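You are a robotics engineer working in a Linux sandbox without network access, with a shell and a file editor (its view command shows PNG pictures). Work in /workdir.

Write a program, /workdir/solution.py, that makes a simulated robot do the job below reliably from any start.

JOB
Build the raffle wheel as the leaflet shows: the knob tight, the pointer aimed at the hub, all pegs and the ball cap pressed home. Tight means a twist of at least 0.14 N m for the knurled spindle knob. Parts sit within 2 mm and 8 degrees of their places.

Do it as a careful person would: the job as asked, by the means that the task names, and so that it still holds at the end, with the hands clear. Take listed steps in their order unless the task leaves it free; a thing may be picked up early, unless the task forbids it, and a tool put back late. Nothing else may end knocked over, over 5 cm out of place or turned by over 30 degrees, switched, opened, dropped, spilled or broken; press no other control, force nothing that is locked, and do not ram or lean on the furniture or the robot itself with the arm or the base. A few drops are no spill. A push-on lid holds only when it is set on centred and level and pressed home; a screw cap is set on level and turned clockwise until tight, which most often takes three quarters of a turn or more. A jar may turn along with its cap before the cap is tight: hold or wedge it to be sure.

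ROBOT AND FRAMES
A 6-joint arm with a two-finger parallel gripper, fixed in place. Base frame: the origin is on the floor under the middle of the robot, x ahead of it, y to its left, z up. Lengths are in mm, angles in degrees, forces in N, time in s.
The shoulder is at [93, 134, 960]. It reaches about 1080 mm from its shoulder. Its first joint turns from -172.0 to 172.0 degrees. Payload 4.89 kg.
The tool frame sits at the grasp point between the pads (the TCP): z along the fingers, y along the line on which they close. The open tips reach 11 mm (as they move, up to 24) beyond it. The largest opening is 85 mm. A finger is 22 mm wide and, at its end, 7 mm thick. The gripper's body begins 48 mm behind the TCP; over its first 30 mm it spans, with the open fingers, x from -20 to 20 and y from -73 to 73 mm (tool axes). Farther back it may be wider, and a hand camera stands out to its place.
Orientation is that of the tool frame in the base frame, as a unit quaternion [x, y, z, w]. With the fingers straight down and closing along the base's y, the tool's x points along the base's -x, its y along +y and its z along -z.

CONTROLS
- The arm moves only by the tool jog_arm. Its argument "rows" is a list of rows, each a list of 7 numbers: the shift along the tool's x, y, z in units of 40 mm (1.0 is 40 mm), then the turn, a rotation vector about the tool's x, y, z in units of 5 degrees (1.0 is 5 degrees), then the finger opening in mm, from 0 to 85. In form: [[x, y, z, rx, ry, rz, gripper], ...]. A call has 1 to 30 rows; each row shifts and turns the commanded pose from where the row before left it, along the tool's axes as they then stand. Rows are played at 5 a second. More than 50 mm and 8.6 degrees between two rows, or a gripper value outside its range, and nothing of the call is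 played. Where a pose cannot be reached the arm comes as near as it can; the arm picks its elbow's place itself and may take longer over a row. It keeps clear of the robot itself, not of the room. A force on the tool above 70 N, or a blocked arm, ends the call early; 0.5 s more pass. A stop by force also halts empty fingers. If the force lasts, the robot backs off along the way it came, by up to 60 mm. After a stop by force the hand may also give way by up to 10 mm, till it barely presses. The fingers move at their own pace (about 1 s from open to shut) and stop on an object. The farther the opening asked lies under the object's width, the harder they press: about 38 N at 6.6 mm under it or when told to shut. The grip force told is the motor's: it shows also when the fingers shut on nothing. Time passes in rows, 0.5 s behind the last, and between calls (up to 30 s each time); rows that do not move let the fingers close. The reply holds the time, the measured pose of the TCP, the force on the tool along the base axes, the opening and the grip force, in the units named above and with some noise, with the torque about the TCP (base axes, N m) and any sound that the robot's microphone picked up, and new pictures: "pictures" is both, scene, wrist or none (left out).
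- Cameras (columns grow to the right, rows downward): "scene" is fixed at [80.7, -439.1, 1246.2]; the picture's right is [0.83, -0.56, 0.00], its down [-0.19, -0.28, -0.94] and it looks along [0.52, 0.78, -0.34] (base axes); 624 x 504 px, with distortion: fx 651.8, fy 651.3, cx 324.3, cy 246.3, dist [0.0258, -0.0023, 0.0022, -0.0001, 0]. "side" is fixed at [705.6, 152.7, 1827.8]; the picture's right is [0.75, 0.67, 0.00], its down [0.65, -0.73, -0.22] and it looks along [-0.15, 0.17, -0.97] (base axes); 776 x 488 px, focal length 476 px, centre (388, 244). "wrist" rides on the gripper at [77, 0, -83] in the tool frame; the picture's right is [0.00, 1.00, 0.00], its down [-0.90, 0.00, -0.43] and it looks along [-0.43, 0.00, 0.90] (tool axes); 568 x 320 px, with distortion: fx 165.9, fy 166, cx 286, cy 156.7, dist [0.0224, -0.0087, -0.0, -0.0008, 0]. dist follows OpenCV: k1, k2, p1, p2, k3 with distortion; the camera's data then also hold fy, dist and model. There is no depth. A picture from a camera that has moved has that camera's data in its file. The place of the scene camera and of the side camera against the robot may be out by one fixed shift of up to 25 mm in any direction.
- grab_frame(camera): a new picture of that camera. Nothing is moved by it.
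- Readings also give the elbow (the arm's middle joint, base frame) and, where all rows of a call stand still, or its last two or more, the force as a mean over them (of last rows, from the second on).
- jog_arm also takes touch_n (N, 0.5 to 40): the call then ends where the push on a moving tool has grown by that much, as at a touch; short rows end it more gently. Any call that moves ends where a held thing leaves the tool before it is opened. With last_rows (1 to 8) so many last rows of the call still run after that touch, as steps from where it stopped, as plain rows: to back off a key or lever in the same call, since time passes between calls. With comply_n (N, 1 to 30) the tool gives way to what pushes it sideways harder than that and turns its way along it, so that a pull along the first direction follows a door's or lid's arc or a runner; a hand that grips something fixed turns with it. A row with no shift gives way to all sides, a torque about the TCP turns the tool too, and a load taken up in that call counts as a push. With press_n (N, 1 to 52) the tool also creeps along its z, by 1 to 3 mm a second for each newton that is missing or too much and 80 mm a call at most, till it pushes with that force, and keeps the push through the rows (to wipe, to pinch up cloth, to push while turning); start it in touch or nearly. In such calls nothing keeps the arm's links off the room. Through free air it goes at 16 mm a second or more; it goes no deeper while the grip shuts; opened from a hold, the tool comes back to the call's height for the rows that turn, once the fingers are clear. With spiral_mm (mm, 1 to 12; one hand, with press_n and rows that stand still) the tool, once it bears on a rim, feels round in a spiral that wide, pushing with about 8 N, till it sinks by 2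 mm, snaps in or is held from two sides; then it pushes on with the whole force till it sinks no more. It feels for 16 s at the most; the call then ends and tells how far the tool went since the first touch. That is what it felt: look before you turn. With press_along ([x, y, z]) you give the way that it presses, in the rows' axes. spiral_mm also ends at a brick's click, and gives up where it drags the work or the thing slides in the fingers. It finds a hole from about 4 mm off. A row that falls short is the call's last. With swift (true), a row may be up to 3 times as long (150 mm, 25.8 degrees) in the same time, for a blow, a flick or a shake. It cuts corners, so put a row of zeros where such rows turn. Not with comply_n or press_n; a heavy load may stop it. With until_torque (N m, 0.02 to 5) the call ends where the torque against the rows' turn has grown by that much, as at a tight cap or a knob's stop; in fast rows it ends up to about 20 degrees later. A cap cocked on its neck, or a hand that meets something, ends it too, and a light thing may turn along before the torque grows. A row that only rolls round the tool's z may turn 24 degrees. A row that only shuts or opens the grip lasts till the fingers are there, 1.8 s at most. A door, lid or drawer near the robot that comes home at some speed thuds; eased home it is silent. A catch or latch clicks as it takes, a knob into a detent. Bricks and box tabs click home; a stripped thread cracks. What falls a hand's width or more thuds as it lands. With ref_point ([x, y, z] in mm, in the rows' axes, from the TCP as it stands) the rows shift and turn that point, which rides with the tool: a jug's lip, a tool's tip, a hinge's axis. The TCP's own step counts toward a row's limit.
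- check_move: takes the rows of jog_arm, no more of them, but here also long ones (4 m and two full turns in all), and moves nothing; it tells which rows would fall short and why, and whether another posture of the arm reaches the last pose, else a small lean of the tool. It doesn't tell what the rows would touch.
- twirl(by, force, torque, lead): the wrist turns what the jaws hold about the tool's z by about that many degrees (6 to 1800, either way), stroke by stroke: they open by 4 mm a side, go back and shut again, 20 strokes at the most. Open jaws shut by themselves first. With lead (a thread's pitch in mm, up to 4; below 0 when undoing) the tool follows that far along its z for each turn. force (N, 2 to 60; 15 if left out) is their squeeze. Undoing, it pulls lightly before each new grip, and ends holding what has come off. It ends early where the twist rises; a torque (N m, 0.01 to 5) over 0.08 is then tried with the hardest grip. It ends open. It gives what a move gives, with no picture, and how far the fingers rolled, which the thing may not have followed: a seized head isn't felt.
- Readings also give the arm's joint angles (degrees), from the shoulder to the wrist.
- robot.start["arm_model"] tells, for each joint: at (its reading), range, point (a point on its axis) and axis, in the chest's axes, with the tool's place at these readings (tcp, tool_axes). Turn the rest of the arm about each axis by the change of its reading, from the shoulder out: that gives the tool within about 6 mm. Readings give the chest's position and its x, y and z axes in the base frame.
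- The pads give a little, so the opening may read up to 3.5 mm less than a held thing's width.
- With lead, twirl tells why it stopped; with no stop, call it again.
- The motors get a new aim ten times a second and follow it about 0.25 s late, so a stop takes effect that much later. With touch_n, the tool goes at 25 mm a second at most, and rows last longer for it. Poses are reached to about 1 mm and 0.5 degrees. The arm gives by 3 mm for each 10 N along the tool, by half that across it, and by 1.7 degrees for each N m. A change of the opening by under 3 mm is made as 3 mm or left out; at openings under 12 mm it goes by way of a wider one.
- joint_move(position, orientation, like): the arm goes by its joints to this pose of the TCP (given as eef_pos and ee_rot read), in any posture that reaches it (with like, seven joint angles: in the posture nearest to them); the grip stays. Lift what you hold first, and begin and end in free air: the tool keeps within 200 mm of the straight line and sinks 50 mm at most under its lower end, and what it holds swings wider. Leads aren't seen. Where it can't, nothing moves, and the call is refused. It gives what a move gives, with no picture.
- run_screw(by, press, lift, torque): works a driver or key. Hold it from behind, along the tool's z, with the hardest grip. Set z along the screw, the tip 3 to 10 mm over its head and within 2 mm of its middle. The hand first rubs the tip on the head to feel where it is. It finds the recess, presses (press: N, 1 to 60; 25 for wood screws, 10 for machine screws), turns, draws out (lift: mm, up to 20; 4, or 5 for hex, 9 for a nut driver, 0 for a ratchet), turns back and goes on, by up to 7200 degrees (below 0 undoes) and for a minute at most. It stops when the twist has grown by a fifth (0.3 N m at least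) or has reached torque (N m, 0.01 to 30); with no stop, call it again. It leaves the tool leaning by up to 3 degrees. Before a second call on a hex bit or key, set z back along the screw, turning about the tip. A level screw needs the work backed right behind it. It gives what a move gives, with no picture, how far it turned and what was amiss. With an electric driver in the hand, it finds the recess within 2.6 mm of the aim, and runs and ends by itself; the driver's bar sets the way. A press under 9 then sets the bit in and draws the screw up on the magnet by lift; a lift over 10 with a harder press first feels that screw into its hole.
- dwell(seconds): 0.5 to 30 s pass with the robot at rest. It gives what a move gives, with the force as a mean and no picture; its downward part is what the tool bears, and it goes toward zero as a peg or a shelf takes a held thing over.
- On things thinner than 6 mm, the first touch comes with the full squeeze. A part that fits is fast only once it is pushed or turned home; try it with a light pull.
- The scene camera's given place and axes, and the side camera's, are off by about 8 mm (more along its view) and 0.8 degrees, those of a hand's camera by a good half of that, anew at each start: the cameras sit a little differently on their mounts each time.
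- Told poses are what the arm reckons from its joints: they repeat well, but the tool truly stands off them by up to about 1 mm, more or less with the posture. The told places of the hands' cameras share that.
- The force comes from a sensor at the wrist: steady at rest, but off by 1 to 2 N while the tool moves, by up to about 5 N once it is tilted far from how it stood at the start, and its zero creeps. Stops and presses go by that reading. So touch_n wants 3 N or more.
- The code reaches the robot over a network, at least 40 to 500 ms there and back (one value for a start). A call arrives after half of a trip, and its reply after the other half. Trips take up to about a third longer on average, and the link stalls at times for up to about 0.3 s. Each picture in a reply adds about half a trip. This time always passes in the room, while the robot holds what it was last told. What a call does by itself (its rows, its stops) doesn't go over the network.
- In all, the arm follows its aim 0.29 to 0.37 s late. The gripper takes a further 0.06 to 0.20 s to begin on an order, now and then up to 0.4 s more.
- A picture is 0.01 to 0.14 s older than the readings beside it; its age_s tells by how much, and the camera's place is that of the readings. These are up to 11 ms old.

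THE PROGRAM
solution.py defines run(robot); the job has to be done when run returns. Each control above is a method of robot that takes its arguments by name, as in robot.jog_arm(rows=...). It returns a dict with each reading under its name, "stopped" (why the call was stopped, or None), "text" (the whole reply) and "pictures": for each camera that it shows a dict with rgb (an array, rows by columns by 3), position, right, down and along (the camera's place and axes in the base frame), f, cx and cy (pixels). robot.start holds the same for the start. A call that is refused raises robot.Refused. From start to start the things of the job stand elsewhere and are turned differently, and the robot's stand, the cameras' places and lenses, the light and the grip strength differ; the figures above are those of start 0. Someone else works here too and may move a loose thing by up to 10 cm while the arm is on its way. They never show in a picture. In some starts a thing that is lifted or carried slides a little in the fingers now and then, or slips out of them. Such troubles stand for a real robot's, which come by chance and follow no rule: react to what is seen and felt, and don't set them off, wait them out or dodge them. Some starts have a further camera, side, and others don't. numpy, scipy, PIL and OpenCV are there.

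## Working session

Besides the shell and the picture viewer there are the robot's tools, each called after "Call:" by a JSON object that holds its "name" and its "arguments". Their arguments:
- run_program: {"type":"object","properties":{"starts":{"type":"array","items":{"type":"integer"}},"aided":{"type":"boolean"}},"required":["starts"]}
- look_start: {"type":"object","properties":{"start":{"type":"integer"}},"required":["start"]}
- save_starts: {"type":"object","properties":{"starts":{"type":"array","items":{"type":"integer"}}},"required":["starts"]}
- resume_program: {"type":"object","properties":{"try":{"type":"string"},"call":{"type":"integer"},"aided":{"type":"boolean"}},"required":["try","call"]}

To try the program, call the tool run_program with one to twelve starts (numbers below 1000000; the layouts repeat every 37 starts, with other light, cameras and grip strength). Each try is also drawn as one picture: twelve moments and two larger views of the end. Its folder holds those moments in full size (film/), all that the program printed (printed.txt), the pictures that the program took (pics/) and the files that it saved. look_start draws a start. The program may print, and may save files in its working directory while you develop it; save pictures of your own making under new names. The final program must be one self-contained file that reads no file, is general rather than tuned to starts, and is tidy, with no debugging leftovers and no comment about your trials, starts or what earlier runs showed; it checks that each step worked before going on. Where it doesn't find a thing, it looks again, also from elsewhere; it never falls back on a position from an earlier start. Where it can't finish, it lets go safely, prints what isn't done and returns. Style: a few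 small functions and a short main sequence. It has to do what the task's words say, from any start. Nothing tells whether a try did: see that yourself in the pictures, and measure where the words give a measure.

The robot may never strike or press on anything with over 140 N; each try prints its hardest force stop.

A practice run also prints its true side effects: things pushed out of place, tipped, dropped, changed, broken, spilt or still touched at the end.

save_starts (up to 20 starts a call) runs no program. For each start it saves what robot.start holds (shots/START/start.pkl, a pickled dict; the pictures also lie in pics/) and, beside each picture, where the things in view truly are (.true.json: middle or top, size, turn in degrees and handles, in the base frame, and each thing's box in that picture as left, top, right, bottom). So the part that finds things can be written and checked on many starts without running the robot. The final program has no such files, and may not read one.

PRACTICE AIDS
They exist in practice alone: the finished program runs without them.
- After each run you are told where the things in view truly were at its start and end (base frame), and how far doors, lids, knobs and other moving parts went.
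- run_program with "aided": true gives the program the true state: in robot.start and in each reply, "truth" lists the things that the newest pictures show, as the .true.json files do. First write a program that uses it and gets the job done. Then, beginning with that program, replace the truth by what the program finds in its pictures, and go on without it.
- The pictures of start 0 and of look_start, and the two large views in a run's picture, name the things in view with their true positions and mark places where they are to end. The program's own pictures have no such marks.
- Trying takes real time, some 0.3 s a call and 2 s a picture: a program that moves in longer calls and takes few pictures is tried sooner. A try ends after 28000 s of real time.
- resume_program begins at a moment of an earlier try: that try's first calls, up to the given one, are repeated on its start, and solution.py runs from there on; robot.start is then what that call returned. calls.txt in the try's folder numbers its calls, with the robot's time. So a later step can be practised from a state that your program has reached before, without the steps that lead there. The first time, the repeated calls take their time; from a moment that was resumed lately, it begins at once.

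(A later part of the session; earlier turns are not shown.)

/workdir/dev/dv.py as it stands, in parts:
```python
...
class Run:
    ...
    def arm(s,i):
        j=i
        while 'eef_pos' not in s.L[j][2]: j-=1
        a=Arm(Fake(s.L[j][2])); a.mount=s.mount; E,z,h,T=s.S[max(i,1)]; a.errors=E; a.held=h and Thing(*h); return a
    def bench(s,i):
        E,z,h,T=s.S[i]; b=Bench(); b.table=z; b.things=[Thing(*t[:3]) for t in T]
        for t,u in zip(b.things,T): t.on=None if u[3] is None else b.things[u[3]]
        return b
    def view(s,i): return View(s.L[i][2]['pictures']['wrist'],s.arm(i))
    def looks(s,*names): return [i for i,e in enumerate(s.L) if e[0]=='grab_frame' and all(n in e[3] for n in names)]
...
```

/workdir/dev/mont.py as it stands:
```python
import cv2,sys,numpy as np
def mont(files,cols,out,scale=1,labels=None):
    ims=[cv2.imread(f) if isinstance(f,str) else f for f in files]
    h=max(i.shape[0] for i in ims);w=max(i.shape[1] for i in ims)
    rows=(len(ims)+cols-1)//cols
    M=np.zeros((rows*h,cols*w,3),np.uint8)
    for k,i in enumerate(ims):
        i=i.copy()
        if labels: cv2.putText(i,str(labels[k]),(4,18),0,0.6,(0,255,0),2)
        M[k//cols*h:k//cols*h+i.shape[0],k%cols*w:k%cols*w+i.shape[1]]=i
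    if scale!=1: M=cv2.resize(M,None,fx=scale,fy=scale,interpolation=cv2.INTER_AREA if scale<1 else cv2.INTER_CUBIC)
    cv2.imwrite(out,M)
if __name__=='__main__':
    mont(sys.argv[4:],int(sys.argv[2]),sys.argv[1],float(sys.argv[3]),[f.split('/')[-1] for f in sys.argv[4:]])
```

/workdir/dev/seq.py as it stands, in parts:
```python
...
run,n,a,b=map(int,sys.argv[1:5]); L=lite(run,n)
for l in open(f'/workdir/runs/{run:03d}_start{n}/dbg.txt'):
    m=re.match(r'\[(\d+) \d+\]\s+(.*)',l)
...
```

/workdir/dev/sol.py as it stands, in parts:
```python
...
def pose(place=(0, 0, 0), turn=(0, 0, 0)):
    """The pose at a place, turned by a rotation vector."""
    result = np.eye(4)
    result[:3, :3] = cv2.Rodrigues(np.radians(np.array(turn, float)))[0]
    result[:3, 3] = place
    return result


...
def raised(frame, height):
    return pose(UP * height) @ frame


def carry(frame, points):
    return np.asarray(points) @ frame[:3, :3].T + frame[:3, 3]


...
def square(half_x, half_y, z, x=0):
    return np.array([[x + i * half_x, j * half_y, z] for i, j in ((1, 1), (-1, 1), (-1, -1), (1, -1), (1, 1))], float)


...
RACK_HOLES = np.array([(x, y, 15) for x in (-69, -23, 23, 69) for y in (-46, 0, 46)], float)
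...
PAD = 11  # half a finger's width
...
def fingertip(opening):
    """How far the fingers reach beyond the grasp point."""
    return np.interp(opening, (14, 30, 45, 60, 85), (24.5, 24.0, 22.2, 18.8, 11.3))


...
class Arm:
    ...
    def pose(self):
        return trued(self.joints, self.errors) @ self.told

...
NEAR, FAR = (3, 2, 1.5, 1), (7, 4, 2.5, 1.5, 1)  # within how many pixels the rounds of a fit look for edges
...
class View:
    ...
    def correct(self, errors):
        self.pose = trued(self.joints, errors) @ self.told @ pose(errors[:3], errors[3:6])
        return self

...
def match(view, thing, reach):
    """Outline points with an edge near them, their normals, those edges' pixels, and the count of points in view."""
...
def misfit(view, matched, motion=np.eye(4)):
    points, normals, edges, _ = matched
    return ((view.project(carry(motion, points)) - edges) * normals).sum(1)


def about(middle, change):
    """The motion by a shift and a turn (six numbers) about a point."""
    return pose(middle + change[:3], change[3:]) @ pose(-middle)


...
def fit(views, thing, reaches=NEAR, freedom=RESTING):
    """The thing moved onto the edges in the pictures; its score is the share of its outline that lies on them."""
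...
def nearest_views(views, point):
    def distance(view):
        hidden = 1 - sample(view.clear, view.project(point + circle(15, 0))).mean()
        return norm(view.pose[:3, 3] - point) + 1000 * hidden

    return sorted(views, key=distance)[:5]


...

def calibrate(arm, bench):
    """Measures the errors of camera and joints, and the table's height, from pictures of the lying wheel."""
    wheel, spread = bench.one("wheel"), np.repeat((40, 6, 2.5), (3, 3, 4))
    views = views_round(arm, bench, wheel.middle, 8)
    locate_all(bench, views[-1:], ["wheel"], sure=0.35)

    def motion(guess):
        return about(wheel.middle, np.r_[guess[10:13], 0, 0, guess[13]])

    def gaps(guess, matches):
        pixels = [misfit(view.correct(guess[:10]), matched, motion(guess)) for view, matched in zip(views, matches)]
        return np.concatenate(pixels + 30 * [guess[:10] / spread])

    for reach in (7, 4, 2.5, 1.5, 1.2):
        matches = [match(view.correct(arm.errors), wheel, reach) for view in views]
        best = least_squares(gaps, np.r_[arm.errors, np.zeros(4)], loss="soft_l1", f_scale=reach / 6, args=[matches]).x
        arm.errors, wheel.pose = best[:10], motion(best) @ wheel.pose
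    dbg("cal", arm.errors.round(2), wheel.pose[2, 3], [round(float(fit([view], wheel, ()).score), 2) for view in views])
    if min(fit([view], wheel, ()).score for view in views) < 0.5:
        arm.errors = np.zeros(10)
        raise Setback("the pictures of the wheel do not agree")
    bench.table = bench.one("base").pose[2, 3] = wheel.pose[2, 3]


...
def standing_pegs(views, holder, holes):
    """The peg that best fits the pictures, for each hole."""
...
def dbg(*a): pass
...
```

View /tmp/a.png

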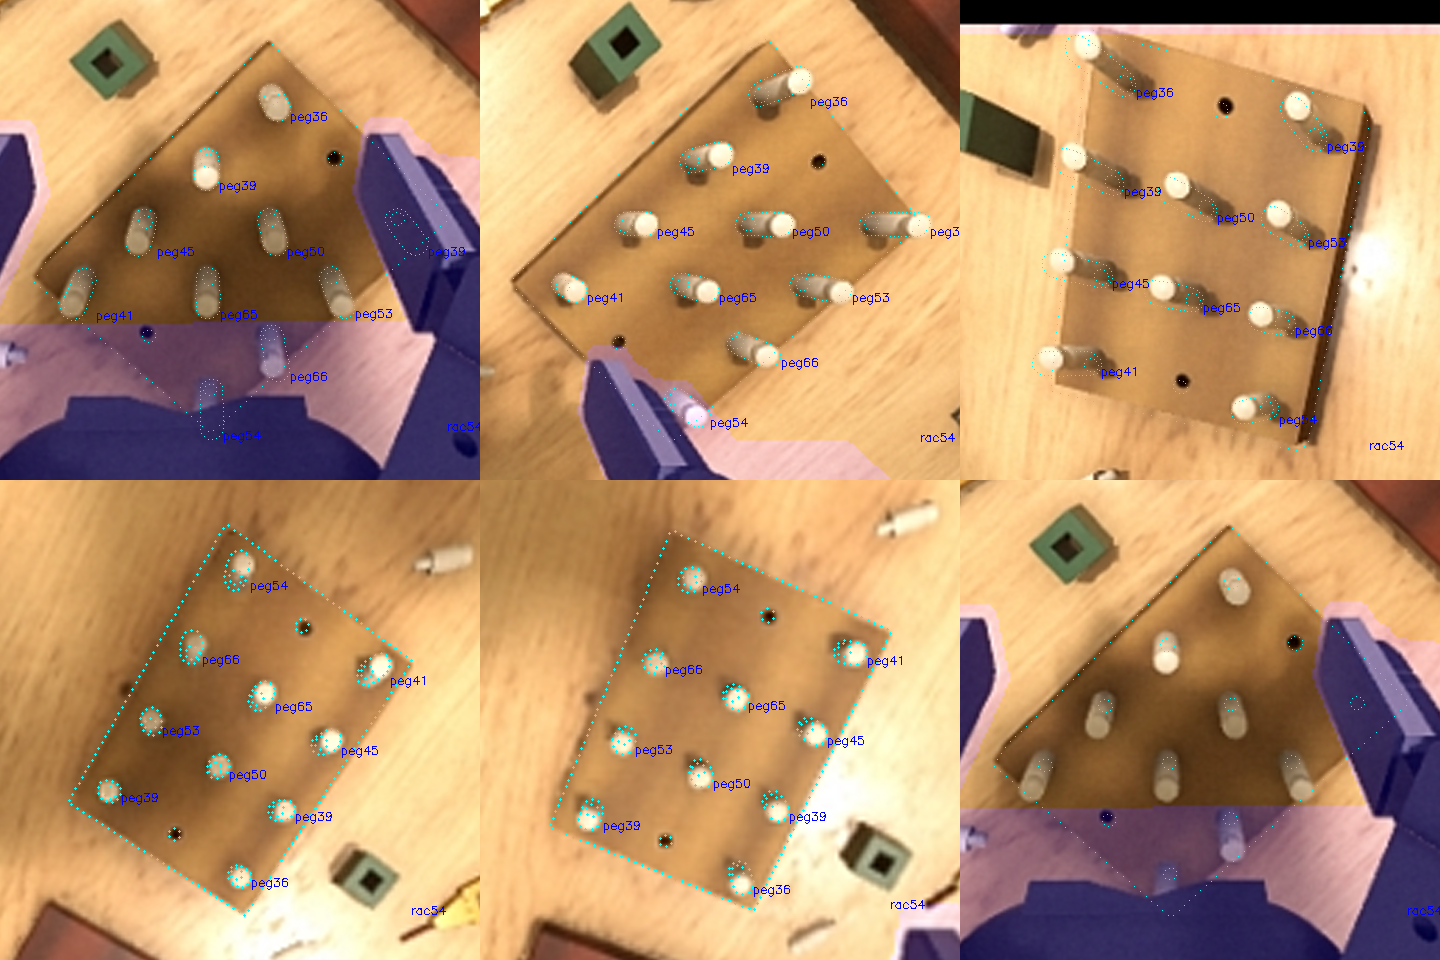

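```bash
cd /workdir && for f in runs/03[0-3]_start*/dbg.txt; do echo "${f:5:12} $(grep ' cal ' $f | tail -1 | cut -d']' -f2-3 | cut -c1-90) $(grep -m1 'fingers 0' $f| cut -d']' -f2) $(grep -m3 touched $f | awk '{printf "%s ", $4}')"; done
```

```text
030_start119  cal [ 0.07  0.95 14.87  0.1   0.24 -0.17 -0.04  0.03  0.03  0.04] 750.46 [0.98, 0.97, 0.9  fingers 0.64 [0.63 2.92 9.44 -0.05 -0.31 -0.38 
030_start122  cal [-3.07  3.39 -0.95  0.03  0.37 -0.34 -0.1  -0.01 -0.01 -0.01] 750.76 [0.85, 0.91, 0.8  fingers 0.82 [-2.26  2.97 -1.08 0.07 -0.03 0.65 
030_start140  cal [-1.89  0.18  5.45 -0.   -0.07 -0.48 -0.08 -0.09 -0.2  -0.05] 750.99 [0.86, 0.86, 0.8  fingers 0.74 [-1.44 -0.28  6.71 -0.47 -0.43 -0.8 
030_start146  cal [ 0.35 -1.44 -8.16  0.04 -0.24 -0.34 -0.09  0.06  0.11  0.01] 750.99 [0.9, 0.92, 0.86  fingers 0.76 [ 0.17 -1.83 -7.96 
030_start251  cal [-0.21  5.9  -5.2  -0.19 -0.01 -0.16  0.1  -0.1  -0.09  0.08] 750.29 [0.96, 0.95, 0.9  fingers 0.8 [-0.42  5.94 -5.57 -1.02 -1.16 -1.54 
030_start253  cal [ -2.15   6.01 -19.    -0.2   -0.01   0.16  -0.05  -0.09  -0.17   0.02] 751.28 [0.91,  fingers 0.31 [-3.63 -1.04  0.69 -0.59 -0.21 -0.72 
030_start254  cal [ -2.67  -2.65 -13.42  -0.32   0.11   0.22   0.02  -0.04   0.12   0.03] 750.4 [0.83,   fingers 0.78 [ -3.22  -2.03 -13.93 -0.51 -0.43 -0.75 
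030_start255  cal [ 0.72 -1.96 -2.29 -0.27  0.11 -0.13 -0.03 -0.08 -0.04 -0.06] 750.63 [0.93, 0.98, 0.9  fingers 0.82 [ 1.13 -2.1  -2.45 -0.95 -0.86 -0.9 
030_start256  cal [ 2.73 -4.66  0.12 -0.17  0.42 -0.13 -0.02 -0.1  -0.01 -0.01] 750.57 [0.88, 0.9, 0.84  fingers 0.81 [ 3.18 -4.62  0.36 -0.14 -0.38 -0.55 
030_start257  cal [ 2.09  3.95 -8.2  -0.47  0.23  0.37  0.04  0.04  0.06 -0.02] 750.09 [0.85, 0.83, 0.8  fingers 0.73 [ 2.18  4.45 -8.04 -0.86 -0.39 -0.92 
030_start258  cal [ 2.37  1.62  5.59 -0.33 -0.3  -0.1   0.03 -0.07 -0.12 -0.02] 750.41 [0.75, 0.77, 0.6  fingers 0.78 [1.57 1.61 6.13 -0.57 -0.62 -0.66 
030_start259  cal [ 5.18 -0.25  5.83 -0.1  -0.1  -0.09 -0.12  0.07 -0.01  0.  ] 751.11 [0.95, 0.93, 0.9  fingers 0.8 [ 4.47 -0.47  5.78 0.17 0.35 0.24 
031_start259  cal [ 5.74 -0.3   6.16 -0.15 -0.25  0.28 -0.03  0.04  0.04 -0.01] 750.25 [0.96, 0.94, 0.9  fingers 0.8 [ 4.47 -0.47  5.77 -0.18 0.16 -0.02 
031_start260  cal [ 0.5   5.01 -5.05 -0.3   0.33 -0.07 -0.01  0.03  0.08 -0.03] 750.46 [0.92, 0.94, 0.9  fingers 0.82 [ 1.07  5.2  -5.48 -0.56 -0.88 -0.6 
031_start261  cal [ 0.81 -2.15 -8.75 -0.22 -0.03 -0.14  0.03 -0.01 -0.06  0.03] 750.69 [0.83, 0.8, 0.79  fingers 0.78 [ 0.64 -1.9  -8.36 -1.33 -1.08 -1.27 
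031_start263  cal [ 1.04 -1.91  5.32 -0.05  0.37  0.01 -0.02 -0.01 -0.   -0.  ] 751.0 [0.84, 0.77, 0.83  fingers 0.78 [ 1.22 -2.4   6.23 -0.55 -0.75 -0.42 
031_start266  cal [-4.59  2.21  0.75  0.14  0.09  0.29  0.06 -0.07 -0.04 -0.05] 750.13 [0.91, 0.92, 0.8  fingers 0.76 [-5.06  1.75  0.83 -0.39 -0.14 -0.56 
031_start267  cal [ 0.2   4.08 -1.07 -0.22  0.05 -0.3   0.05 -0.08  0.02 -0.06] 750.48 [0.89, 0.87, 0.8  fingers 0.78 [ 0.31  4.33 -0.87 -1.0 -0.68 -0.8 
031_start288  cal [ 0.27  3.9  -5.84 -0.43 -0.35 -0.22  0.07 -0.04 -0.12 -0.01] 750.62 [0.9, 0.97, 0.95  fingers 0.84 [-0.96  4.41 -6.3  -1.35 -1.1 -1.53 
031_start289  cal [-2.27 -2.83 -2.04 -0.04 -0.65  0.54 -0.05  0.02  0.01 -0.1 ] 750.51 [0.93, 0.95, 0.9  fingers 0.82 [-4.39 -3.22 -2.31 -0.59 -0.35 -0.64 
031_start290  cal [ 1.36 -2.3  -4.54  0.25 -0.28  0.59 -0.09  0.01 -0.08  0.03] 751.1 [0.96, 0.98, 0.91  fingers 0.76 [-0.19 -3.41 -4.15 -0.75 -0.49 -0.63 
031_start291  cal [-4.13  2.82  1.84 -0.15  0.27  0.03 -0.03 -0.02  0.01 -0.02] 750.44 [0.85, 0.94, 0.8  fingers 0.81 [-4.02  2.74  1.48 -0.23 -0.48 -0.71 
031_start294  cal [-4.54  3.04 -3.55  0.35  1.15 -0.49  0.25  1.15  0.82  0.19] 744.73 [0.08, 0.21, 0.1  fingers 0.48 [ 6.86 -3.85  6.93 
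031_start295  cal [ 2.34  2.58 -7.96  0.22  0.68  0.31 -0.09  0.02  0.01 -0.02] 750.82 [0.86, 0.8, 0.86  fingers 0.67 [ 3.15  1.44 -7.03 -0.48 -0.66 -0.56 
032_start300  cal [ -3.02   0.01 -11.41  -0.15   0.02   0.38   0.03  -0.2   -0.16  -0.03] 751.05 [0.98,  fingers 0.8 [ -3.17  -0.11 -11.93 
032_start301  cal [-2.96  6.88  3.88 -0.24 -0.01  0.24 -0.14 -0.01 -0.17  0.02] 751.56 [0.85, 0.8, 0.7,  fingers 0.82 [-2.82  6.48  3.95 
032_start302  cal [ 1.28 -1.91 -7.8   0.28  0.53  0.05 -0.01 -0.02 -0.01 -0.02] 750.54 [0.97, 0.92, 0.9  fingers 0.79 [ 2.19 -2.86 -7.87 
032_start303  cal [-1.64  3.2   1.76  0.06  0.09 -0.65 -0.11 -0.02 -0.01  0.  ] 750.89 [0.97, 0.98, 0.9  fingers 0.72 [-1.11  2.43  1.75 
032_start304  cal [-1.98  1.73  3.21  0.25 -0.17 -0.13 -0.09  0.04 -0.01 -0.08] 750.95 [0.86, 0.77, 0.7  fingers 0.78 [-2.38  0.87  4.08 
032_start305  cal [-0.73  2.9  -4.72  0.28  0.21 -0.18 -0.1   0.04 -0.    0.03] 751.16 [0.91, 0.89, 0.8  fingers 0.8 [-0.53  2.25 -4.58 
032_start306  cal [-3.87  3.71  6.32 -0.06  0.07  0.28  0.14 -0.12 -0.1   0.03] 750.62 [0.92, 0.9, 0.88  fingers 0.79 [-3.97  3.53  6.8  
032_start307  cal [ 3.9  -1.16 -0.19 -0.05  0.2  -0.13 -0.05  0.04  0.01 -0.05] 750.78 [0.96, 0.92, 0.9  fingers 0.8 [ 4.52 -1.59 -0.12 
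032_start308  cal [ 0.99  0.15 -1.88 -0.47  0.17  0.02 -0.09 -0.    0.01 -0.06] 750.92 [0.97, 0.95, 0.9  fingers 0.83 [ 1.04  0.5  -2.51 
032_start309  cal [-1.33 -1.53 -9.85  0.09 -0.07  0.12  0.08 -0.12 -0.08 -0.01] 750.66 [0.83, 0.84, 0.8  fingers 0.76 [-1.85 -1.77 -9.04 
032_start310  cal [ 3.   -4.52 -2.86 -0.39  0.22  0.08  0.22 -0.05  0.04 -0.02] 749.94 [0.98, 0.95, 0.9  fingers 0.85 [ 2.95 -4.36 -2.98 
032_start311  cal [ 1.38 -2.7  -0.54 -0.37 -0.12  0.18 -0.15  0.04 -0.02 -0.01] 751.34 [0.77, 0.84, 0.8  fingers 0.85 [ 0.79 -2.57 -0.84 
033_start301  cal [-2.11  6.12  3.82 -0.34 -0.17 -0.09 -0.26  0.04 -0.1   0.14] 753.55 [0.85, 0.8, 0.75  fingers 0.82 [-2.84  6.52  3.89 -2.39 -2.68 -1.37 
033_start304  cal [-1.78  1.71  3.33  0.22 -0.18 -0.23  0.03 -0.01 -0.04 -0.02] 750.43 [0.85, 0.76, 0.7  fingers 0.79 [-2.38  0.87  4.08 -0.78 -0.54 -1.03 
033_start306  cal [-4.21  3.74  6.65 -0.    0.14  0.11  0.04 -0.07 -0.07 -0.01] 750.6 [0.9, 0.89, 0.86,  fingers 0.78 [-3.96  3.53  6.78 -0.53 -0.6 -0.72 
033_start309  cal [-1.19 -0.96 -9.89  0.19 -0.24  0.35 -0.09  0.14  0.17 -0.08] 750.52 [0.85, 0.8, 0.83  fingers 0.76 [-1.87 -1.75 -9.1  -0.17 -0.37 0.27 
033_start312  cal [ 3.7   4.13  8.75  0.48  0.02  0.41 -0.14 -0.05 -0.07 -0.01] 751.54 [0.93, 0.9, 0.95  fingers 0.72 [3.1  2.8  9.39 -0.63 -0.51 -0.52 
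033_start313  cal [ 4.45  3.32 -3.05  0.15  0.1   0.23  0.08 -0.    0.01  0.01] 750.37 [0.92, 0.97, 0.9  fingers 0.82 [ 4.56  2.7  -2.73 -1.19 -0.64 -1.22 
033_start314  cal [ 1.27  0.6  -6.37 -0.22 -0.26  0.61 -0.03  0.03  0.    0.  ] 750.38 [0.81, 0.85, 0.8  fingers 0.8 [ 0.49  1.18 -6.34 -0.44 -0.35 -0.18 
033_start315  cal [ 4.19  3.09  6.51 -0.72  0.04  0.63 -0.01  0.02  0.11 -0.02] 750.39 [0.87, 0.87, 0.8  fingers 0.75 [3.82 3.77 6.2  -0.42 -0.47 -0.77 
033_start316  cal [ 4.02  2.2  -5.77 -0.54 -0.    0.2  -0.04  0.05  0.    0.01] 750.6 [0.93, 0.85, 0.89  fingers 0.78 [ 3.4   2.65 -5.92 -0.97 -0.55 -0.6 
033_start317  cal [ 1.3   0.12 -2.96  0.16  0.15  0.52 -0.3   0.17 -0.08  0.01] 753.86 [0.95, 0.96, 0.9  fingers 0.83 [ 2.33 -0.2  -2.68 -2.96 -2.1 -2.6 
033_start318  cal [-4.05 -1.54 -4.05 -0.46  0.4   0.14 -0.07 -0.04 -0.03 -0.03] 750.72 [0.9, 0.9, 0.91,  fingers 0.81 [-3.1  -1.3  -4.05 -0.58 -0.38 -0.4 
033_start319  cal [ 0.02 -1.08  0.01 -0.4  -0.14 -0.3  -0.07  0.01  0.01  0.04] 750.69 [0.9, 0.84, 0.86  fingers 0.77 [ 0.04 -0.7  -0.04 0.19 -0.25 -0.09 
```

```bash
cd /workdir && cat src/c_arm.py | sed -n 1,126p; grep -n "def trued" -A14 src/*.py | head -30; cat dev/slides.py | head -30
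```

```text
# ---------------------------------------------------------------- the arm

SHOULDER = np.array([60.0, 0.0, 960.0])  # on the first joint's axis
UPPER_ARM, FOREARM, SIDESTEP, WRIST, HAND = 425.0, 392.0, 134.0, 100.0, 242.1
JOINT_RANGE = np.array([[-106, -10, 10, -60, 20, -174], [102, 108, 160, 268, 160, 174]])
PAD = 11  # half a finger's width
CAMERA = np.array([77, 0, -83])  # in the tool frame


def forward(joints):
    q1, q2, q3, q4, q5, q6 = np.radians(joints)
    out, side = np.array([np.cos(q1), np.sin(q1), 0]), np.array([-np.sin(q1), np.cos(q1), 0])
    upper, fore, link = (np.sin(a) * out + np.cos(a) * UP for a in (q2, q2 + q3, q2 + q3 - q4 + np.pi / 2))
    z = np.sin(q5) * np.cross(side, link) + np.cos(q5) * side
    x = np.sin(q6) * np.cross(link, z) - np.cos(q6) * link
    place = SHOULDER + UPPER_ARM * upper + FOREARM * fore + SIDESTEP * side + WRIST * link + HAND * z
    return np.vstack([np.column_stack([x, np.cross(z, x), z, place]), (0, 0, 0, 1)])


def postures(tools):
    """For an array of tool poses: the joint angles (nan where out of reach) and points along wrist and forearm."""
    x, z = tools[:, :3, 0], tools[:, :3, 2]
    wrist = tools[:, :3, 3] - HAND * z - SHOULDER
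    with np.errstate(invalid="ignore"):
        q1 = np.arctan2(wrist[:, 1], wrist[:, 0]) - np.arcsin(SIDESTEP / norm(wrist[:, :2], axis=1))
        out = np.column_stack([np.cos(q1), np.sin(q1), 0 * q1])
        side = np.cross(UP, out)
        pitch = np.arctan2(-(z * out).sum(1), -z[:, 2])
        link = np.cos(pitch)[:, None] * out - np.sin(pitch)[:, None] * UP
        end = wrist - WRIST * link - SIDESTEP * side
        q3 = np.arccos(((end ** 2).sum(1) - UPPER_ARM ** 2 - FOREARM ** 2) / (2 * UPPER_ARM * FOREARM))
    q2 = np.arctan2((end * out).sum(1), end[:, 2]) - np.arctan2(FOREARM * np.sin(q3), UPPER_ARM + FOREARM * np.cos(q3))
    q6 = np.arctan2((x * np.cross(link, z)).sum(1), -(x * link).sum(1))
    joints = np.degrees(np.column_stack([q1, q2, q3, q2 + q3 - pitch, np.arccos((z * side).sum(1)), q6]))
    within = ((joints > JOINT_RANGE[0]) & (joints < JOINT_RANGE[1])).all(1) & ((wrist * out).sum(1) > 120)
    joints[~within] = np.nan
    elbow = UPPER_ARM * (np.sin(q2)[:, None] * out + np.cos(q2)[:, None] * UP)
    links = [wrist + 60 * z, wrist - 20 * z, wrist - WRIST * link, end + 60 * side, end, 0.7 * end + 0.3 * elbow]
    return joints, np.nan_to_num(np.stack(links, 1)) + SHOULDER


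def fingertip(opening):
    """How far the fingers reach beyond the grasp point."""
    return np.interp(opening, (14, 30, 45, 60, 85), (24.5, 24.0, 22.2, 18.8, 11.3))


def hand_boxes(opening):
    """Fingers, body and camera as (x, y, z) ranges in the tool frame."""
    gap, tip = opening / 2, fingertip(opening)
    finger = [((-PAD, PAD), (gap, gap + 7.5), (tip - 38, tip)),
              ((-7.5, 7.5), (gap + 2, gap + 12), (tip - 10, tip - 5)),
              ((-7.5, 7.5), (gap + 2, gap + 15), (tip - 19, tip - 10)),
              ((-14, 14), (gap + 2, gap + 15), (tip - 45, tip - 19)),
              ((-20, 20), (gap + 2, gap + 30), (tip - 62, tip - 42)),
              ((-20, 20), (4 + gap / 2, 62 + gap / 4), (-78, tip - 62))]
    mirrored = [(x, (-y[1], -y[0]), z) for x, y, z in finger]
    body = [((-40, 40), (-42, 42), (-150, -72)),
            ((-60, -35), (-30, 30), (-120, -70)),
            ((40, 101), (-19, 19), (-113, -75))]
    return finger + mirrored + body


def trued(joints, errors):
    """The small motion that takes a told pose to the real one, given the zero errors of four joints."""
    return forward(joints + np.r_[0, errors[6:], 0]) @ inv(forward(joints))


class Arm:
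    def __init__(self, robot):
        self.robot, self.reply = robot, robot.start
        self.mount = inv(self.told) @ View(robot.start["pictures"]["wrist"]).pose  # the camera in the tool frame
        self.errors = np.zeros(10)  # of the camera's mount (shift, turn) and of four joints' zeros
        self.opening, self.heard = 85.0, ""
        self.held = None  # a Thing, with its pose in the tool frame
        self.held_width, self.taken_from = 0.0, None
        self.offsets = {}  # for each kind and lean: how far off their aim the parts went home

    @property
    def joints(self):
        return np.delete(self.reply["joint angles"], 2)

    @property
    def told(self):
        return pose(self.reply["eef_pos"], Rotation.from_quat(self.reply["ee_rot"]).as_rotvec(degrees=True))

    @property
    def pose(self):
        return trued(self.joints, self.errors) @ self.told

    def play(self, steps, **options):
        """Plays steps (shift and turn in the tool's axes); tells whether they all ran."""
        rows = [[*(np.asarray(step) / (40, 40, 40, 5, 5, 5)).tolist(), float(self.opening)] for step in steps]
        for first in range(0, len(rows), 30):
            self.reply = self.robot.jog_arm(rows=rows[first:first + 30], **options)
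            self.heard += str(self.reply.get("heard", ""))
            if self.reply["stopped"] or "out of reach" in self.reply["text"]:
                return False
        return True

    def follow(self, path, stride=45.0, **options):
        steps, here = [], self.pose
        for goal in path:
            count = int(max(norm(goal[:3, 3] - here[:3, 3]) / stride, norm(turn_between(here, goal)) / 8.4)) + 1
            shift, turn = (goal[:3, 3] - here[:3, 3]) / count, turn_between(here, goal) / count
            for _ in range(count):
                steps.append(np.r_[shift @ here[:3, :3], turn])
                here = here @ pose(steps[-1][:3], turn)
        return self.play(steps, **options)

    def shift(self, *legs, **options):
        return self.follow([pose(total) @ self.pose for total in np.cumsum(legs, axis=0)], **options)

    def glide(self, *goals, **options):
        """Shifts the load's foot or the fingertips through poses; the wrist would stick on a slight turn."""
        tip = self.held.pose[:3, 3] if self.held else UP * fingertip(self.opening)
        return self.follow([pose(carry(goal, tip) - carry(self.pose, tip)) @ self.pose for goal in goals], **options)

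    def fingers(self, opening):
        self.opening = opening
        self.play([np.zeros(6)])

    def look(self):
        picture = self.robot.grab_frame(camera="wrist")["pictures"]["wrist"]
        return View(picture, self)


src/c_arm.py:63:def trued(joints, errors):
src/c_arm.py-64-    """The small motion that takes a told pose to the real one, given the zero errors of four joints."""
src/c_arm.py-65-    return forward(joints + np.r_[0, errors[6:], 0]) @ inv(forward(joints))
src/c_arm.py-66-
src/c_arm.py-67-
src/c_arm.py-68-class Arm:
src/c_arm.py-69-    def __init__(self, robot):
src/c_arm.py-70-        self.robot, self.reply = robot, robot.start
src/c_arm.py-71-        self.mount = inv(self.told) @ View(robot.start["pictures"]["wrist"]).pose  # the camera in the tool frame
src/c_arm.py-72-        self.errors = np.zeros(10)  # of the camera's mount (shift, turn) and of four joints' zeros
src/c_arm.py-73-        self.opening, self.heard = 85.0, ""
src/c_arm.py-74-        self.held = None  # a Thing, with its pose in the tool frame
src/c_arm.py-75-        self.held_width, self.taken_from = 0.0, None
src/c_arm.py-76-        self.offsets = {}  # for each kind and lean: how far off their aim the parts went home
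src/c_arm.py-77-
"slides.py RUN... : true motion of the held part in the tool frame during free moves"
import sys; sys.path.insert(0,'/workdir/dev')
from dv import *
import dv
def lite(run,n):
    f=open(f'/workdir/runs/{run:03d}_start{n}/rec.pkl','rb'); out=[]
    while True:
        try: out.append(pickle.load(f))
        except Exception: return out
if __name__=='__main__':
  for run in map(int,sys.argv[1:]):
    for n in runs(run):
        L=lite(run,n); S={}; f=open(f'/workdir/runs/{run:03d}_start{n}/state.pkl','rb')
        while True:
            try: e=pickle.load(f); S[e[0]]=e[3]
            except Exception: break
        last=None; picks=0
        for i,e in enumerate(L):
            if 'eef_pos' not in e[2]: continue
            h=S.get(i); r=e[2]; picks+='take_hold' in e[3] and 'fingers' in e[3]
            if not h: last=None; continue
            T=pose(r['eef_pos'],Rotation.from_quat(r['ee_rot']).as_rotvec(degrees=True))
            t=min((t for t in r.get('truth') or [] if KIND.get(t['name'],'cap')==h[0]),key=lambda t:norm(np.array(t['centre'])-T[:3,3]),default=None)
            if r['stopped'] and 'left' in r['stopped']: print(run,n,i,h[0],'LEFT',e[3][-4:-2],picks); last=None; continue
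            if t is None or norm(np.array(t['centre'])-T[:3,3])>60: continue
            p=carry(inv(T),t['centre'])
            if last is not None and norm(p-last[0])>2.2 and ('travel' in e[3] or 'pick_up' in e[3]): print(run,n,i,h[0],(p-last[0]).round(1),'world',(T[:3,:3]@(p-last[0])).round(1),'tilt',last[1],t['tilt'],'w',last[2],r['width'],e[3][-4:-2],picks)
            last=p,t['tilt'],r['width']
```

```bash
cd /workdir && cat > dev/prior.py <<'E'
"prior.py part : calibration under several priors, judged by touch-downs and by the rack's pegs"
import sys,re,os; sys.path.insert(0,'/workdir/dev')
from dv import *
sol.dbg=lambda *a:None
def cal(views,wheel,errors,spread):
    wheel=replace(wheel)
    def motion(g): return about(wheel.middle,np.r_[g[10:13],0,0,g[13]])
    def gaps(g,M): return np.concatenate([misfit(v.correct(g[:10]),m,motion(g)) for v,m in zip(views,M)]+30*[g[:10]/spread])
    for reach in (2.5,1.5,1.2):
        M=[match(v.correct(errors),wheel,reach) for v in views]
        b=least_squares(gaps,np.r_[errors,np.zeros(4)],loss='soft_l1',f_scale=reach/6,args=[M]).x
        errors,wheel.pose=b[:10],motion(b)@wheel.pose
    return errors,wheel
def one(run,n):
    R=Run(run,n); ci=R.looks('calibrate'); si=R.looks('survey'); ci=[i for i in ci if i<si[0]][-8:]
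    k=next((j for j in range(1,len(si)) if si[j]-si[j-1]>6),len(si)); si=si[:k][:19]
    b=R.bench(si[0]); E0=R.arm(si[0]).errors; V=[R.view(i) for i in ci]; W=[R.view(i) for i in si]
    rack0=R.bench(si[-1]).one('rack')
    td=[int(m.group(1)) for m in re.finditer(r'\[(\d+) \d+\]   touched \S+ (\S+)',open(f'/workdir/runs/{run:03d}_start{n}/dbg.txt').read()) if abs(float(m.group(2)))<3]
    out=[]
    for sp in SP:
        E,w=cal(V,b.one('wheel'),E0,np.repeat(sp,(3,3,4))); z=w.pose[2,3]; t=[]
        for i in td:
            a=R.arm(i); a.errors=E; o=a.reply['width']; t.append(carry(a.pose,square(PAD,o/2+7.5,fingertip(o)))[:,2].min()-z)
        for v in W: v.correct(E)
        r=replace(rack0,pose=raised(rack0.pose,z-rack0.pose[2,3])); r=fit(nearest_views(W,r.middle),r,FAR)
        P=np.array([p.score for p in standing_pegs(W,r,RACK_HOLES)])
        out.append((z,np.mean(t) if t else np.nan,np.std(t) if t else np.nan,r.score,P[P>0.1].mean()))
    print(run,n,' | '.join('%.1f %5.2f %.2f %.2f %.2f'%o for o in out),flush=True)
SP=[(40,6,2.5),(40,6,1.2),(40,6,0.6),(40,6,0.3)]
L=[(33,317),(33,301),(33,312),(33,313),(33,309),(33,304),(33,318),(33,319),(33,314),(33,315),(33,316),(33,306),(31,261),(31,288),(31,290),(31,263),(30,251),(30,253),(30,259),(30,122),(30,140),(30,257)]
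for run,n in L[int(sys.argv[1])::2]: one(run,n)
E
export OMP_NUM_THREADS=1 OPENBLAS_NUM_THREADS=1; (timeout 560 python dev/prior.py 0 > /tmp/p0.txt 2>&1 & timeout 560 python dev/prior.py 1 > /tmp/p1.txt 2>&1; wait); cat /tmp/p0.txt /tmp/p1.txt
```

```text
33 317 753.9 -2.53 0.47 0.52 0.49 | 753.1 -2.26 0.41 0.52 0.49 | 751.9 -1.79 0.32 0.53 0.49 | 750.5 -1.23 0.23 0.54 0.48
33 312 751.5 -0.81 0.31 0.54 0.77 | 751.5 -0.81 0.30 0.54 0.78 | 751.3 -0.86 0.28 0.54 0.79 | 751.1 -0.93 0.23 0.53 0.79
33 309 750.5 -0.28 0.37 0.52 0.66 | 750.5 -0.40 0.36 0.53 0.69 | 750.5 -0.63 0.34 0.54 0.70 | 750.6 -0.80 0.34 0.54 0.71
33 318 750.8 -0.54 0.10 0.58 0.73 | 750.7 -0.58 0.10 0.58 0.74 | 750.6 -0.61 0.09 0.58 0.73 | 750.6 -0.71 0.09 0.59 0.75
33 314 750.3 -0.48 0.15 0.52 0.71 | 750.3 -0.49 0.15 0.53 0.71 | 750.3 -0.51 0.15 0.52 0.71 | 750.3 -0.58 0.15 0.52 0.72
33 316 750.7 -0.73 0.26 0.54 0.81 | 750.6 -0.79 0.24 0.54 0.81 | 750.6 -0.85 0.21 0.54 0.82 | 750.5 -0.94 0.18 0.54 0.83
31 261 750.7 -1.29 0.16 0.63 0.78 | 750.7 -1.20 0.15 0.63 0.78 | 750.7 -1.11 0.14 0.63 0.78 | 750.7 -1.13 0.13 0.64 0.78
31 290 751.1 -0.61 0.22 0.61 0.82 | 751.1 -0.61 0.21 0.61 0.82 | 750.9 -0.62 0.20 0.62 0.83 | 750.8 -0.69 0.19 0.61 0.83
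30 251 750.3 -1.24 0.11 0.74 0.82 | 750.3 -1.15 0.09 0.74 0.82 | 750.4 -0.96 0.07 0.73 0.81 | 750.4 -0.69 0.07 0.74 0.80
30 259 751.1 -0.01 0.14 0.53 0.62 | 751.1 -0.06 0.14 0.54 0.62 | 750.9 -0.27 0.10 0.54 0.63 | 750.7 -0.50 0.07 0.55 0.64
30 140 751.0 -0.70 0.17 0.59 0.69 | 751.0 -0.65 0.16 0.58 0.69 | 750.9 -0.69 0.15 0.59 0.69 | 750.7 -0.81 0.14 0.59 0.69
33 301 753.6 -2.32 0.47 0.44 0.74 | 753.1 -2.04 0.40 0.45 0.75 | 751.8 -1.42 0.25 0.47 0.75 | 750.7 -0.91 0.12 0.46 0.72
33 313 750.4 -1.10 0.19 0.65 0.89 | 750.4 -1.08 0.18 0.65 0.89 | 750.5 -1.06 0.17 0.65 0.89 | 750.6 -0.95 0.15 0.65 0.89
33 304 750.5 -1.08 0.13 0.50 0.75 | 750.5 -0.99 0.13 0.49 0.74 | 750.4 -0.98 0.12 0.50 0.74 | 750.4 -0.95 0.12 0.48 0.72
33 319 750.7 -0.28 0.18 0.49 0.76 | 750.7 -0.29 0.17 0.49 0.77 | 750.6 -0.37 0.16 0.49 0.78 | 750.5 -0.47 0.13 0.49 0.78
33 315 750.4 -0.46 0.21 0.73 0.77 | 750.4 -0.53 0.21 0.74 0.76 | 750.5 -0.64 0.20 0.74 0.78 | 750.5 -0.67 0.19 0.74 0.78
33 306 750.6 -0.68 0.15 0.54 0.78 | 750.6 -0.62 0.14 0.54 0.77 | 750.6 -0.56 0.13 0.54 0.77 | 750.6 -0.47 0.13 0.54 0.76
31 288 750.6 -1.45 0.14 0.70 0.78 | 750.6 -1.36 0.14 0.69 0.77 | 750.7 -1.25 0.13 0.70 0.78 | 750.7 -1.07 0.13 0.69 0.77
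31 263 751.0 -0.75 0.15 0.61 0.70 | 751.0 -0.76 0.15 0.61 0.70 | 751.0 -0.81 0.14 0.61 0.71 | 750.9 -0.85 0.14 0.60 0.71
30 253 751.3 -0.51 0.27 0.60 0.80 | 751.2 -0.48 0.26 0.61 0.80 | 751.0 -0.35 0.20 0.61 0.81 | 750.8 -0.31 0.13 0.61 0.82
30 122 750.8  0.16 0.37 0.58 0.81 | 750.7  0.15 0.36 0.58 0.81 | 750.7  0.08 0.34 0.58 0.82 | 750.6 -0.01 0.31 0.58 0.83
30 257 750.1 -0.75 0.22 0.59 0.79 | 750.1 -0.72 0.21 0.60 0.79 | 750.1 -0.84 0.21 0.59 0.79 | 750.3 -0.72 0.17 0.60 0.78
```

```bash
cd /workdir && python - <<'E'
s=open('dev/prior.py').read()
s=s.replace("""        for v in W: v.correct(E)
        r=replace(rack0,pose=raised(rack0.pose,z-rack0.pose[2,3])); r=fit(nearest_views(W,r.middle),r,FAR)
        P=np.array([p.score for p in standing_pegs(W,r,RACK_HOLES)])
        out.append((z,np.mean(t) if t else np.nan,np.std(t) if t else np.nan,r.score,P[P>0.1].mean()))""",
"""        p=carry(R.mount@pose(E[:3],E[3:6])@inv(R.mount@pose(E0[:3],E0[3:6])),(0,0,50))-(0,0,50)
        out.append((z,np.mean(t) if t else np.nan,np.std(t) if t else np.nan,p[0],p[1]))""")
s=s.replace("; W=[R.view(i) for i in si]","").replace("%.2f %.2f %.2f'","%.2f %5.2f %5.2f'").replace("SP=[(40,6,2.5),(40,6,1.2),(40,6,0.6),(40,6,0.3)]","SP=[(40,6,0.5),(40,6,0.3),(40,6,0.15)]")
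s=s.replace("""    print(run,n,""","""    tr=np.array([[float(m.group(1)),float(m.group(2)),m.group(3)=='True'] for m in re.finditer(r' try (\\S+) (\\S+) (True|False)',open(f'/workdir/runs/{run:03d}_start{n}/dbg.txt').read())])
    print(run,n,len(tr),int(tr[:,2].sum()),tr[tr[:,2]>0,:2].mean(0),""")
open('dev/prior2.py','w').write(s)
E
export OMP_NUM_THREADS=1 OPENBLAS_NUM_THREADS=1; (timeout 560 python dev/prior2.py 0 > /tmp/p0.txt 2>&1 & timeout 560 python dev/prior2.py 1 > /tmp/p1.txt 2>&1; wait); cat /tmp/p0.txt /tmp/p1.txt
```

```text
33 317 19 15 [0.1  0.26] 751.4 -1.58 0.28 -0.10 -0.01 | 750.5 -1.23 0.23 -0.11  0.00 | 750.2 -1.10 0.20 -0.12  0.01
33 312 32 19 [ 0.02 -0.03] 751.3 -0.87 0.27  0.03 -0.04 | 751.1 -0.93 0.23  0.04 -0.06 | 750.8 -1.04 0.18  0.09 -0.11
33 309 49 19 [0.17 0.16] 750.6 -0.76 0.34  0.08  0.08 | 750.6 -0.80 0.34  0.07  0.08 | 750.7 -0.86 0.33  0.09  0.17
33 318 30 19 [ 0.16 -0.01] 750.6 -0.61 0.09 -0.01  0.00 | 750.6 -0.71 0.09 -0.00  0.03 | 750.5 -0.88 0.10 -0.03  0.04
33 314 35 19 [-0.03  0.39] 750.3 -0.53 0.15  0.01 -0.02 | 750.3 -0.58 0.15  0.02 -0.01 | 750.3 -0.57 0.14  0.02 -0.02
33 316 33 19 [-0.06  0.19] 750.5 -0.89 0.20  0.02 -0.01 | 750.5 -0.94 0.18  0.03 -0.01 | 750.4 -0.95 0.17  0.02 -0.03
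31 261 38 19 [ 0.03 -0.19] 750.7 -1.16 0.14 -0.06 -0.04 | 750.7 -1.13 0.13 -0.03 -0.02 | 750.6 -1.04 0.12 -0.06 -0.10
31 290 41 19 [ 0.11 -0.09] 750.9 -0.62 0.20 -0.00  0.01 | 750.8 -0.69 0.19  0.00  0.00 | 750.6 -0.75 0.18 -0.01  0.03
30 251 25 19 [0.  0.1] 750.4 -0.90 0.07 -0.03 -0.01 | 750.4 -0.69 0.07 -0.05 -0.02 | 750.4 -0.53 0.09 -0.07 -0.05
30 259 30 15 [-0.03  0.03] 750.9 -0.34 0.09  0.04 -0.00 | 750.7 -0.50 0.07  0.05 -0.01 | 750.5 -0.67 0.08  0.07 -0.02
30 140 33 19 [-0.02 -0.22] 750.8 -0.70 0.15 -0.01  0.01 | 750.7 -0.81 0.14 -0.00  0.00 | 750.3 -0.98 0.21 -0.06  0.02
33 301 27 19 [ 0.2  -0.04] 751.5 -1.28 0.23 -0.04 -0.22 | 750.7 -0.91 0.12 -0.06 -0.32 | 750.3 -0.76 0.08 -0.02 -0.41
33 313 28 19 [-0.32  0.05] 750.5 -1.04 0.17 -0.01  0.00 | 750.6 -0.95 0.15 -0.04  0.04 | 750.7 -0.87 0.14 -0.06  0.04
33 304 36 19 [-0.38 -0.16] 750.5 -1.01 0.12  0.00 -0.05 | 750.4 -0.95 0.12  0.02  0.00 | 750.4 -0.87 0.12  0.00  0.01
33 319 25 19 [0.33 0.07] 750.6 -0.40 0.15  0.00  0.02 | 750.5 -0.47 0.13  0.03 -0.02 | 750.5 -0.60 0.12  0.01 -0.02
33 315 32 19 [-0.17  0.14] 750.4 -0.61 0.20  0.02  0.02 | 750.5 -0.67 0.19  0.04  0.04 | 750.7 -0.75 0.17  0.06  0.05
33 306 30 19 [-0.08  0.05] 750.6 -0.52 0.13 -0.03 -0.01 | 750.6 -0.47 0.13 -0.02  0.01 | 750.5 -0.45 0.12 -0.01 -0.00
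31 288 46 19 [ 0.17 -0.18] 750.7 -1.19 0.13 -0.04  0.01 | 750.7 -1.07 0.13 -0.05  0.02 | 750.6 -0.95 0.13 -0.08  0.02
31 263 36 19 [-0.18 -0.08] 751.0 -0.85 0.14  0.03  0.02 | 750.9 -0.85 0.14  0.04 -0.00 | 750.9 -0.90 0.13  0.05  0.01
30 253 28 19 [0.06 0.28] 751.0 -0.33 0.18 -0.03  0.01 | 750.8 -0.31 0.13 -0.03 -0.01 | 750.5 -0.38 0.07 -0.03  0.03
30 122 29 15 [0.25 0.21] 750.7  0.04 0.33  0.01 -0.00 | 750.6 -0.01 0.31  0.01 -0.01 | 750.5 -0.16 0.26  0.01 -0.03
30 257 42 19 [-0.22 -0.01] 750.2 -0.83 0.20 -0.00  0.02 | 750.3 -0.72 0.17  0.00  0.07 | 750.4 -0.58 0.16  0.00  0.09
```

```bash
cd /workdir && for n in 301 316; do echo == $n; grep -n -B8 -A3 "SETBACK the knob did not" runs/033_start$n/dbg.txt | cut -c1-260; grep -n "twirl\|threaded knob" runs/033_start$n/dbg.txt | cut -c1-260; done; echo == 304; grep -n -B8 -A1 "SETBACK the collar" runs/033_start304/dbg.txt | cut -c1-200
```

```text
== 301
128-[326 646]   in hand 0.63 0.7 0.24 [-0.3  -0.    0.48] 1.41
129-[329 650]    aimed [ 0.48  0.71 14.51]
130-[330 652]    slide 5 8.92 [-0.3, 1.8, -5.0]
131-[330 652]    try 0.1 0.7 True [-0.14 -0.23  8.91] [-0.3, 1.8, -5.0]
132-[331 705]    twirl None
133-[332 760]    twirl None
134-[333 816]    twirl None
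135-[334 834]    twirl the grip shut on nothing
136:[334 834] SETBACK the knob did not get tight
137-[352 856] base [0.56 0.56]
138-[358 872] base [0.3  0.35]
139-[358 872] threaded knob 0.8 0.68 [-0.09  1.88 -0.1 ]
132:[331 705]    twirl None
133:[332 760]    twirl None
134:[333 816]    twirl None
135:[334 834]    twirl the grip shut on nothing
139:[358 872] threaded knob 0.8 0.68 [-0.09  1.88 -0.1 ]
155:[394 962]    twirl the twist at the wrist rose to the torque asked for
== 316
68-[147 237]   pin 0.74 [ 0.61  0.84 -0.  ] base 0.53 [ 2.44 -0.3  -0.  ]
69-[150 240]   in hand 0.71 0.71 0.05 [-0.1   0.    0.19] 0.21
70-[153 243]    aimed [-0.44 -0.18 13.8 ]
71-[154 245]    slide 5 8.4 [-0.5, 1.2, -4.9]
72-[154 245]    try -0.44 0.16 True [ 0.63 -0.35  8.4 ] [-0.5, 1.2, -4.9]
73-[155 297]    twirl None
74-[156 353]    twirl None
75-[157 408]    twirl the grip shut on nothing
76:[157 408] SETBACK the knob did not get tight
77-[175 430] base [0.72]
78-[181 443] base [0.57 0.56]
79-[181 443] threaded knob 0.84 0.64 [0.75 0.85 0.91]
73:[155 297]    twirl None
74:[156 353]    twirl None
75:[157 408]    twirl the grip shut on nothing
79:[181 443] threaded knob 0.84 0.64 [0.75 0.85 0.91]
93:[205 515]    twirl the twist at the wrist rose to the torque asked for
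== 304
25-[96 204]  examine peg 0.61 [650.6  367.34 756.43] []
26-[102 218]  examine peg 0.17 [753.71 147.51 756.43] []
27-[102 218] collar [801.93 396.61 755.43] False cost 15.47
28-[104 223]   refresh collar 0.72 [-0.09  0.33 -0.  ] [-0. -0.  0.]
29-[106 224]   refresh collar 0.69 [-0.18  0.3  -0.42] [-0. -0. -0.]
30-[108 230]   touched -0.78 -0.42
31-[108 230]   refresh collar 0.72 [-0.27  0.28 -0.  ] [-0. -0. -0.]
32-[109 231]   grip 32.0 [0.0, -0.5, 2.8] [ 0.34 -0.09 -0.91]
33:[112 237] SETBACK the collar did not come along
34-[130 261] base [0.68]
```

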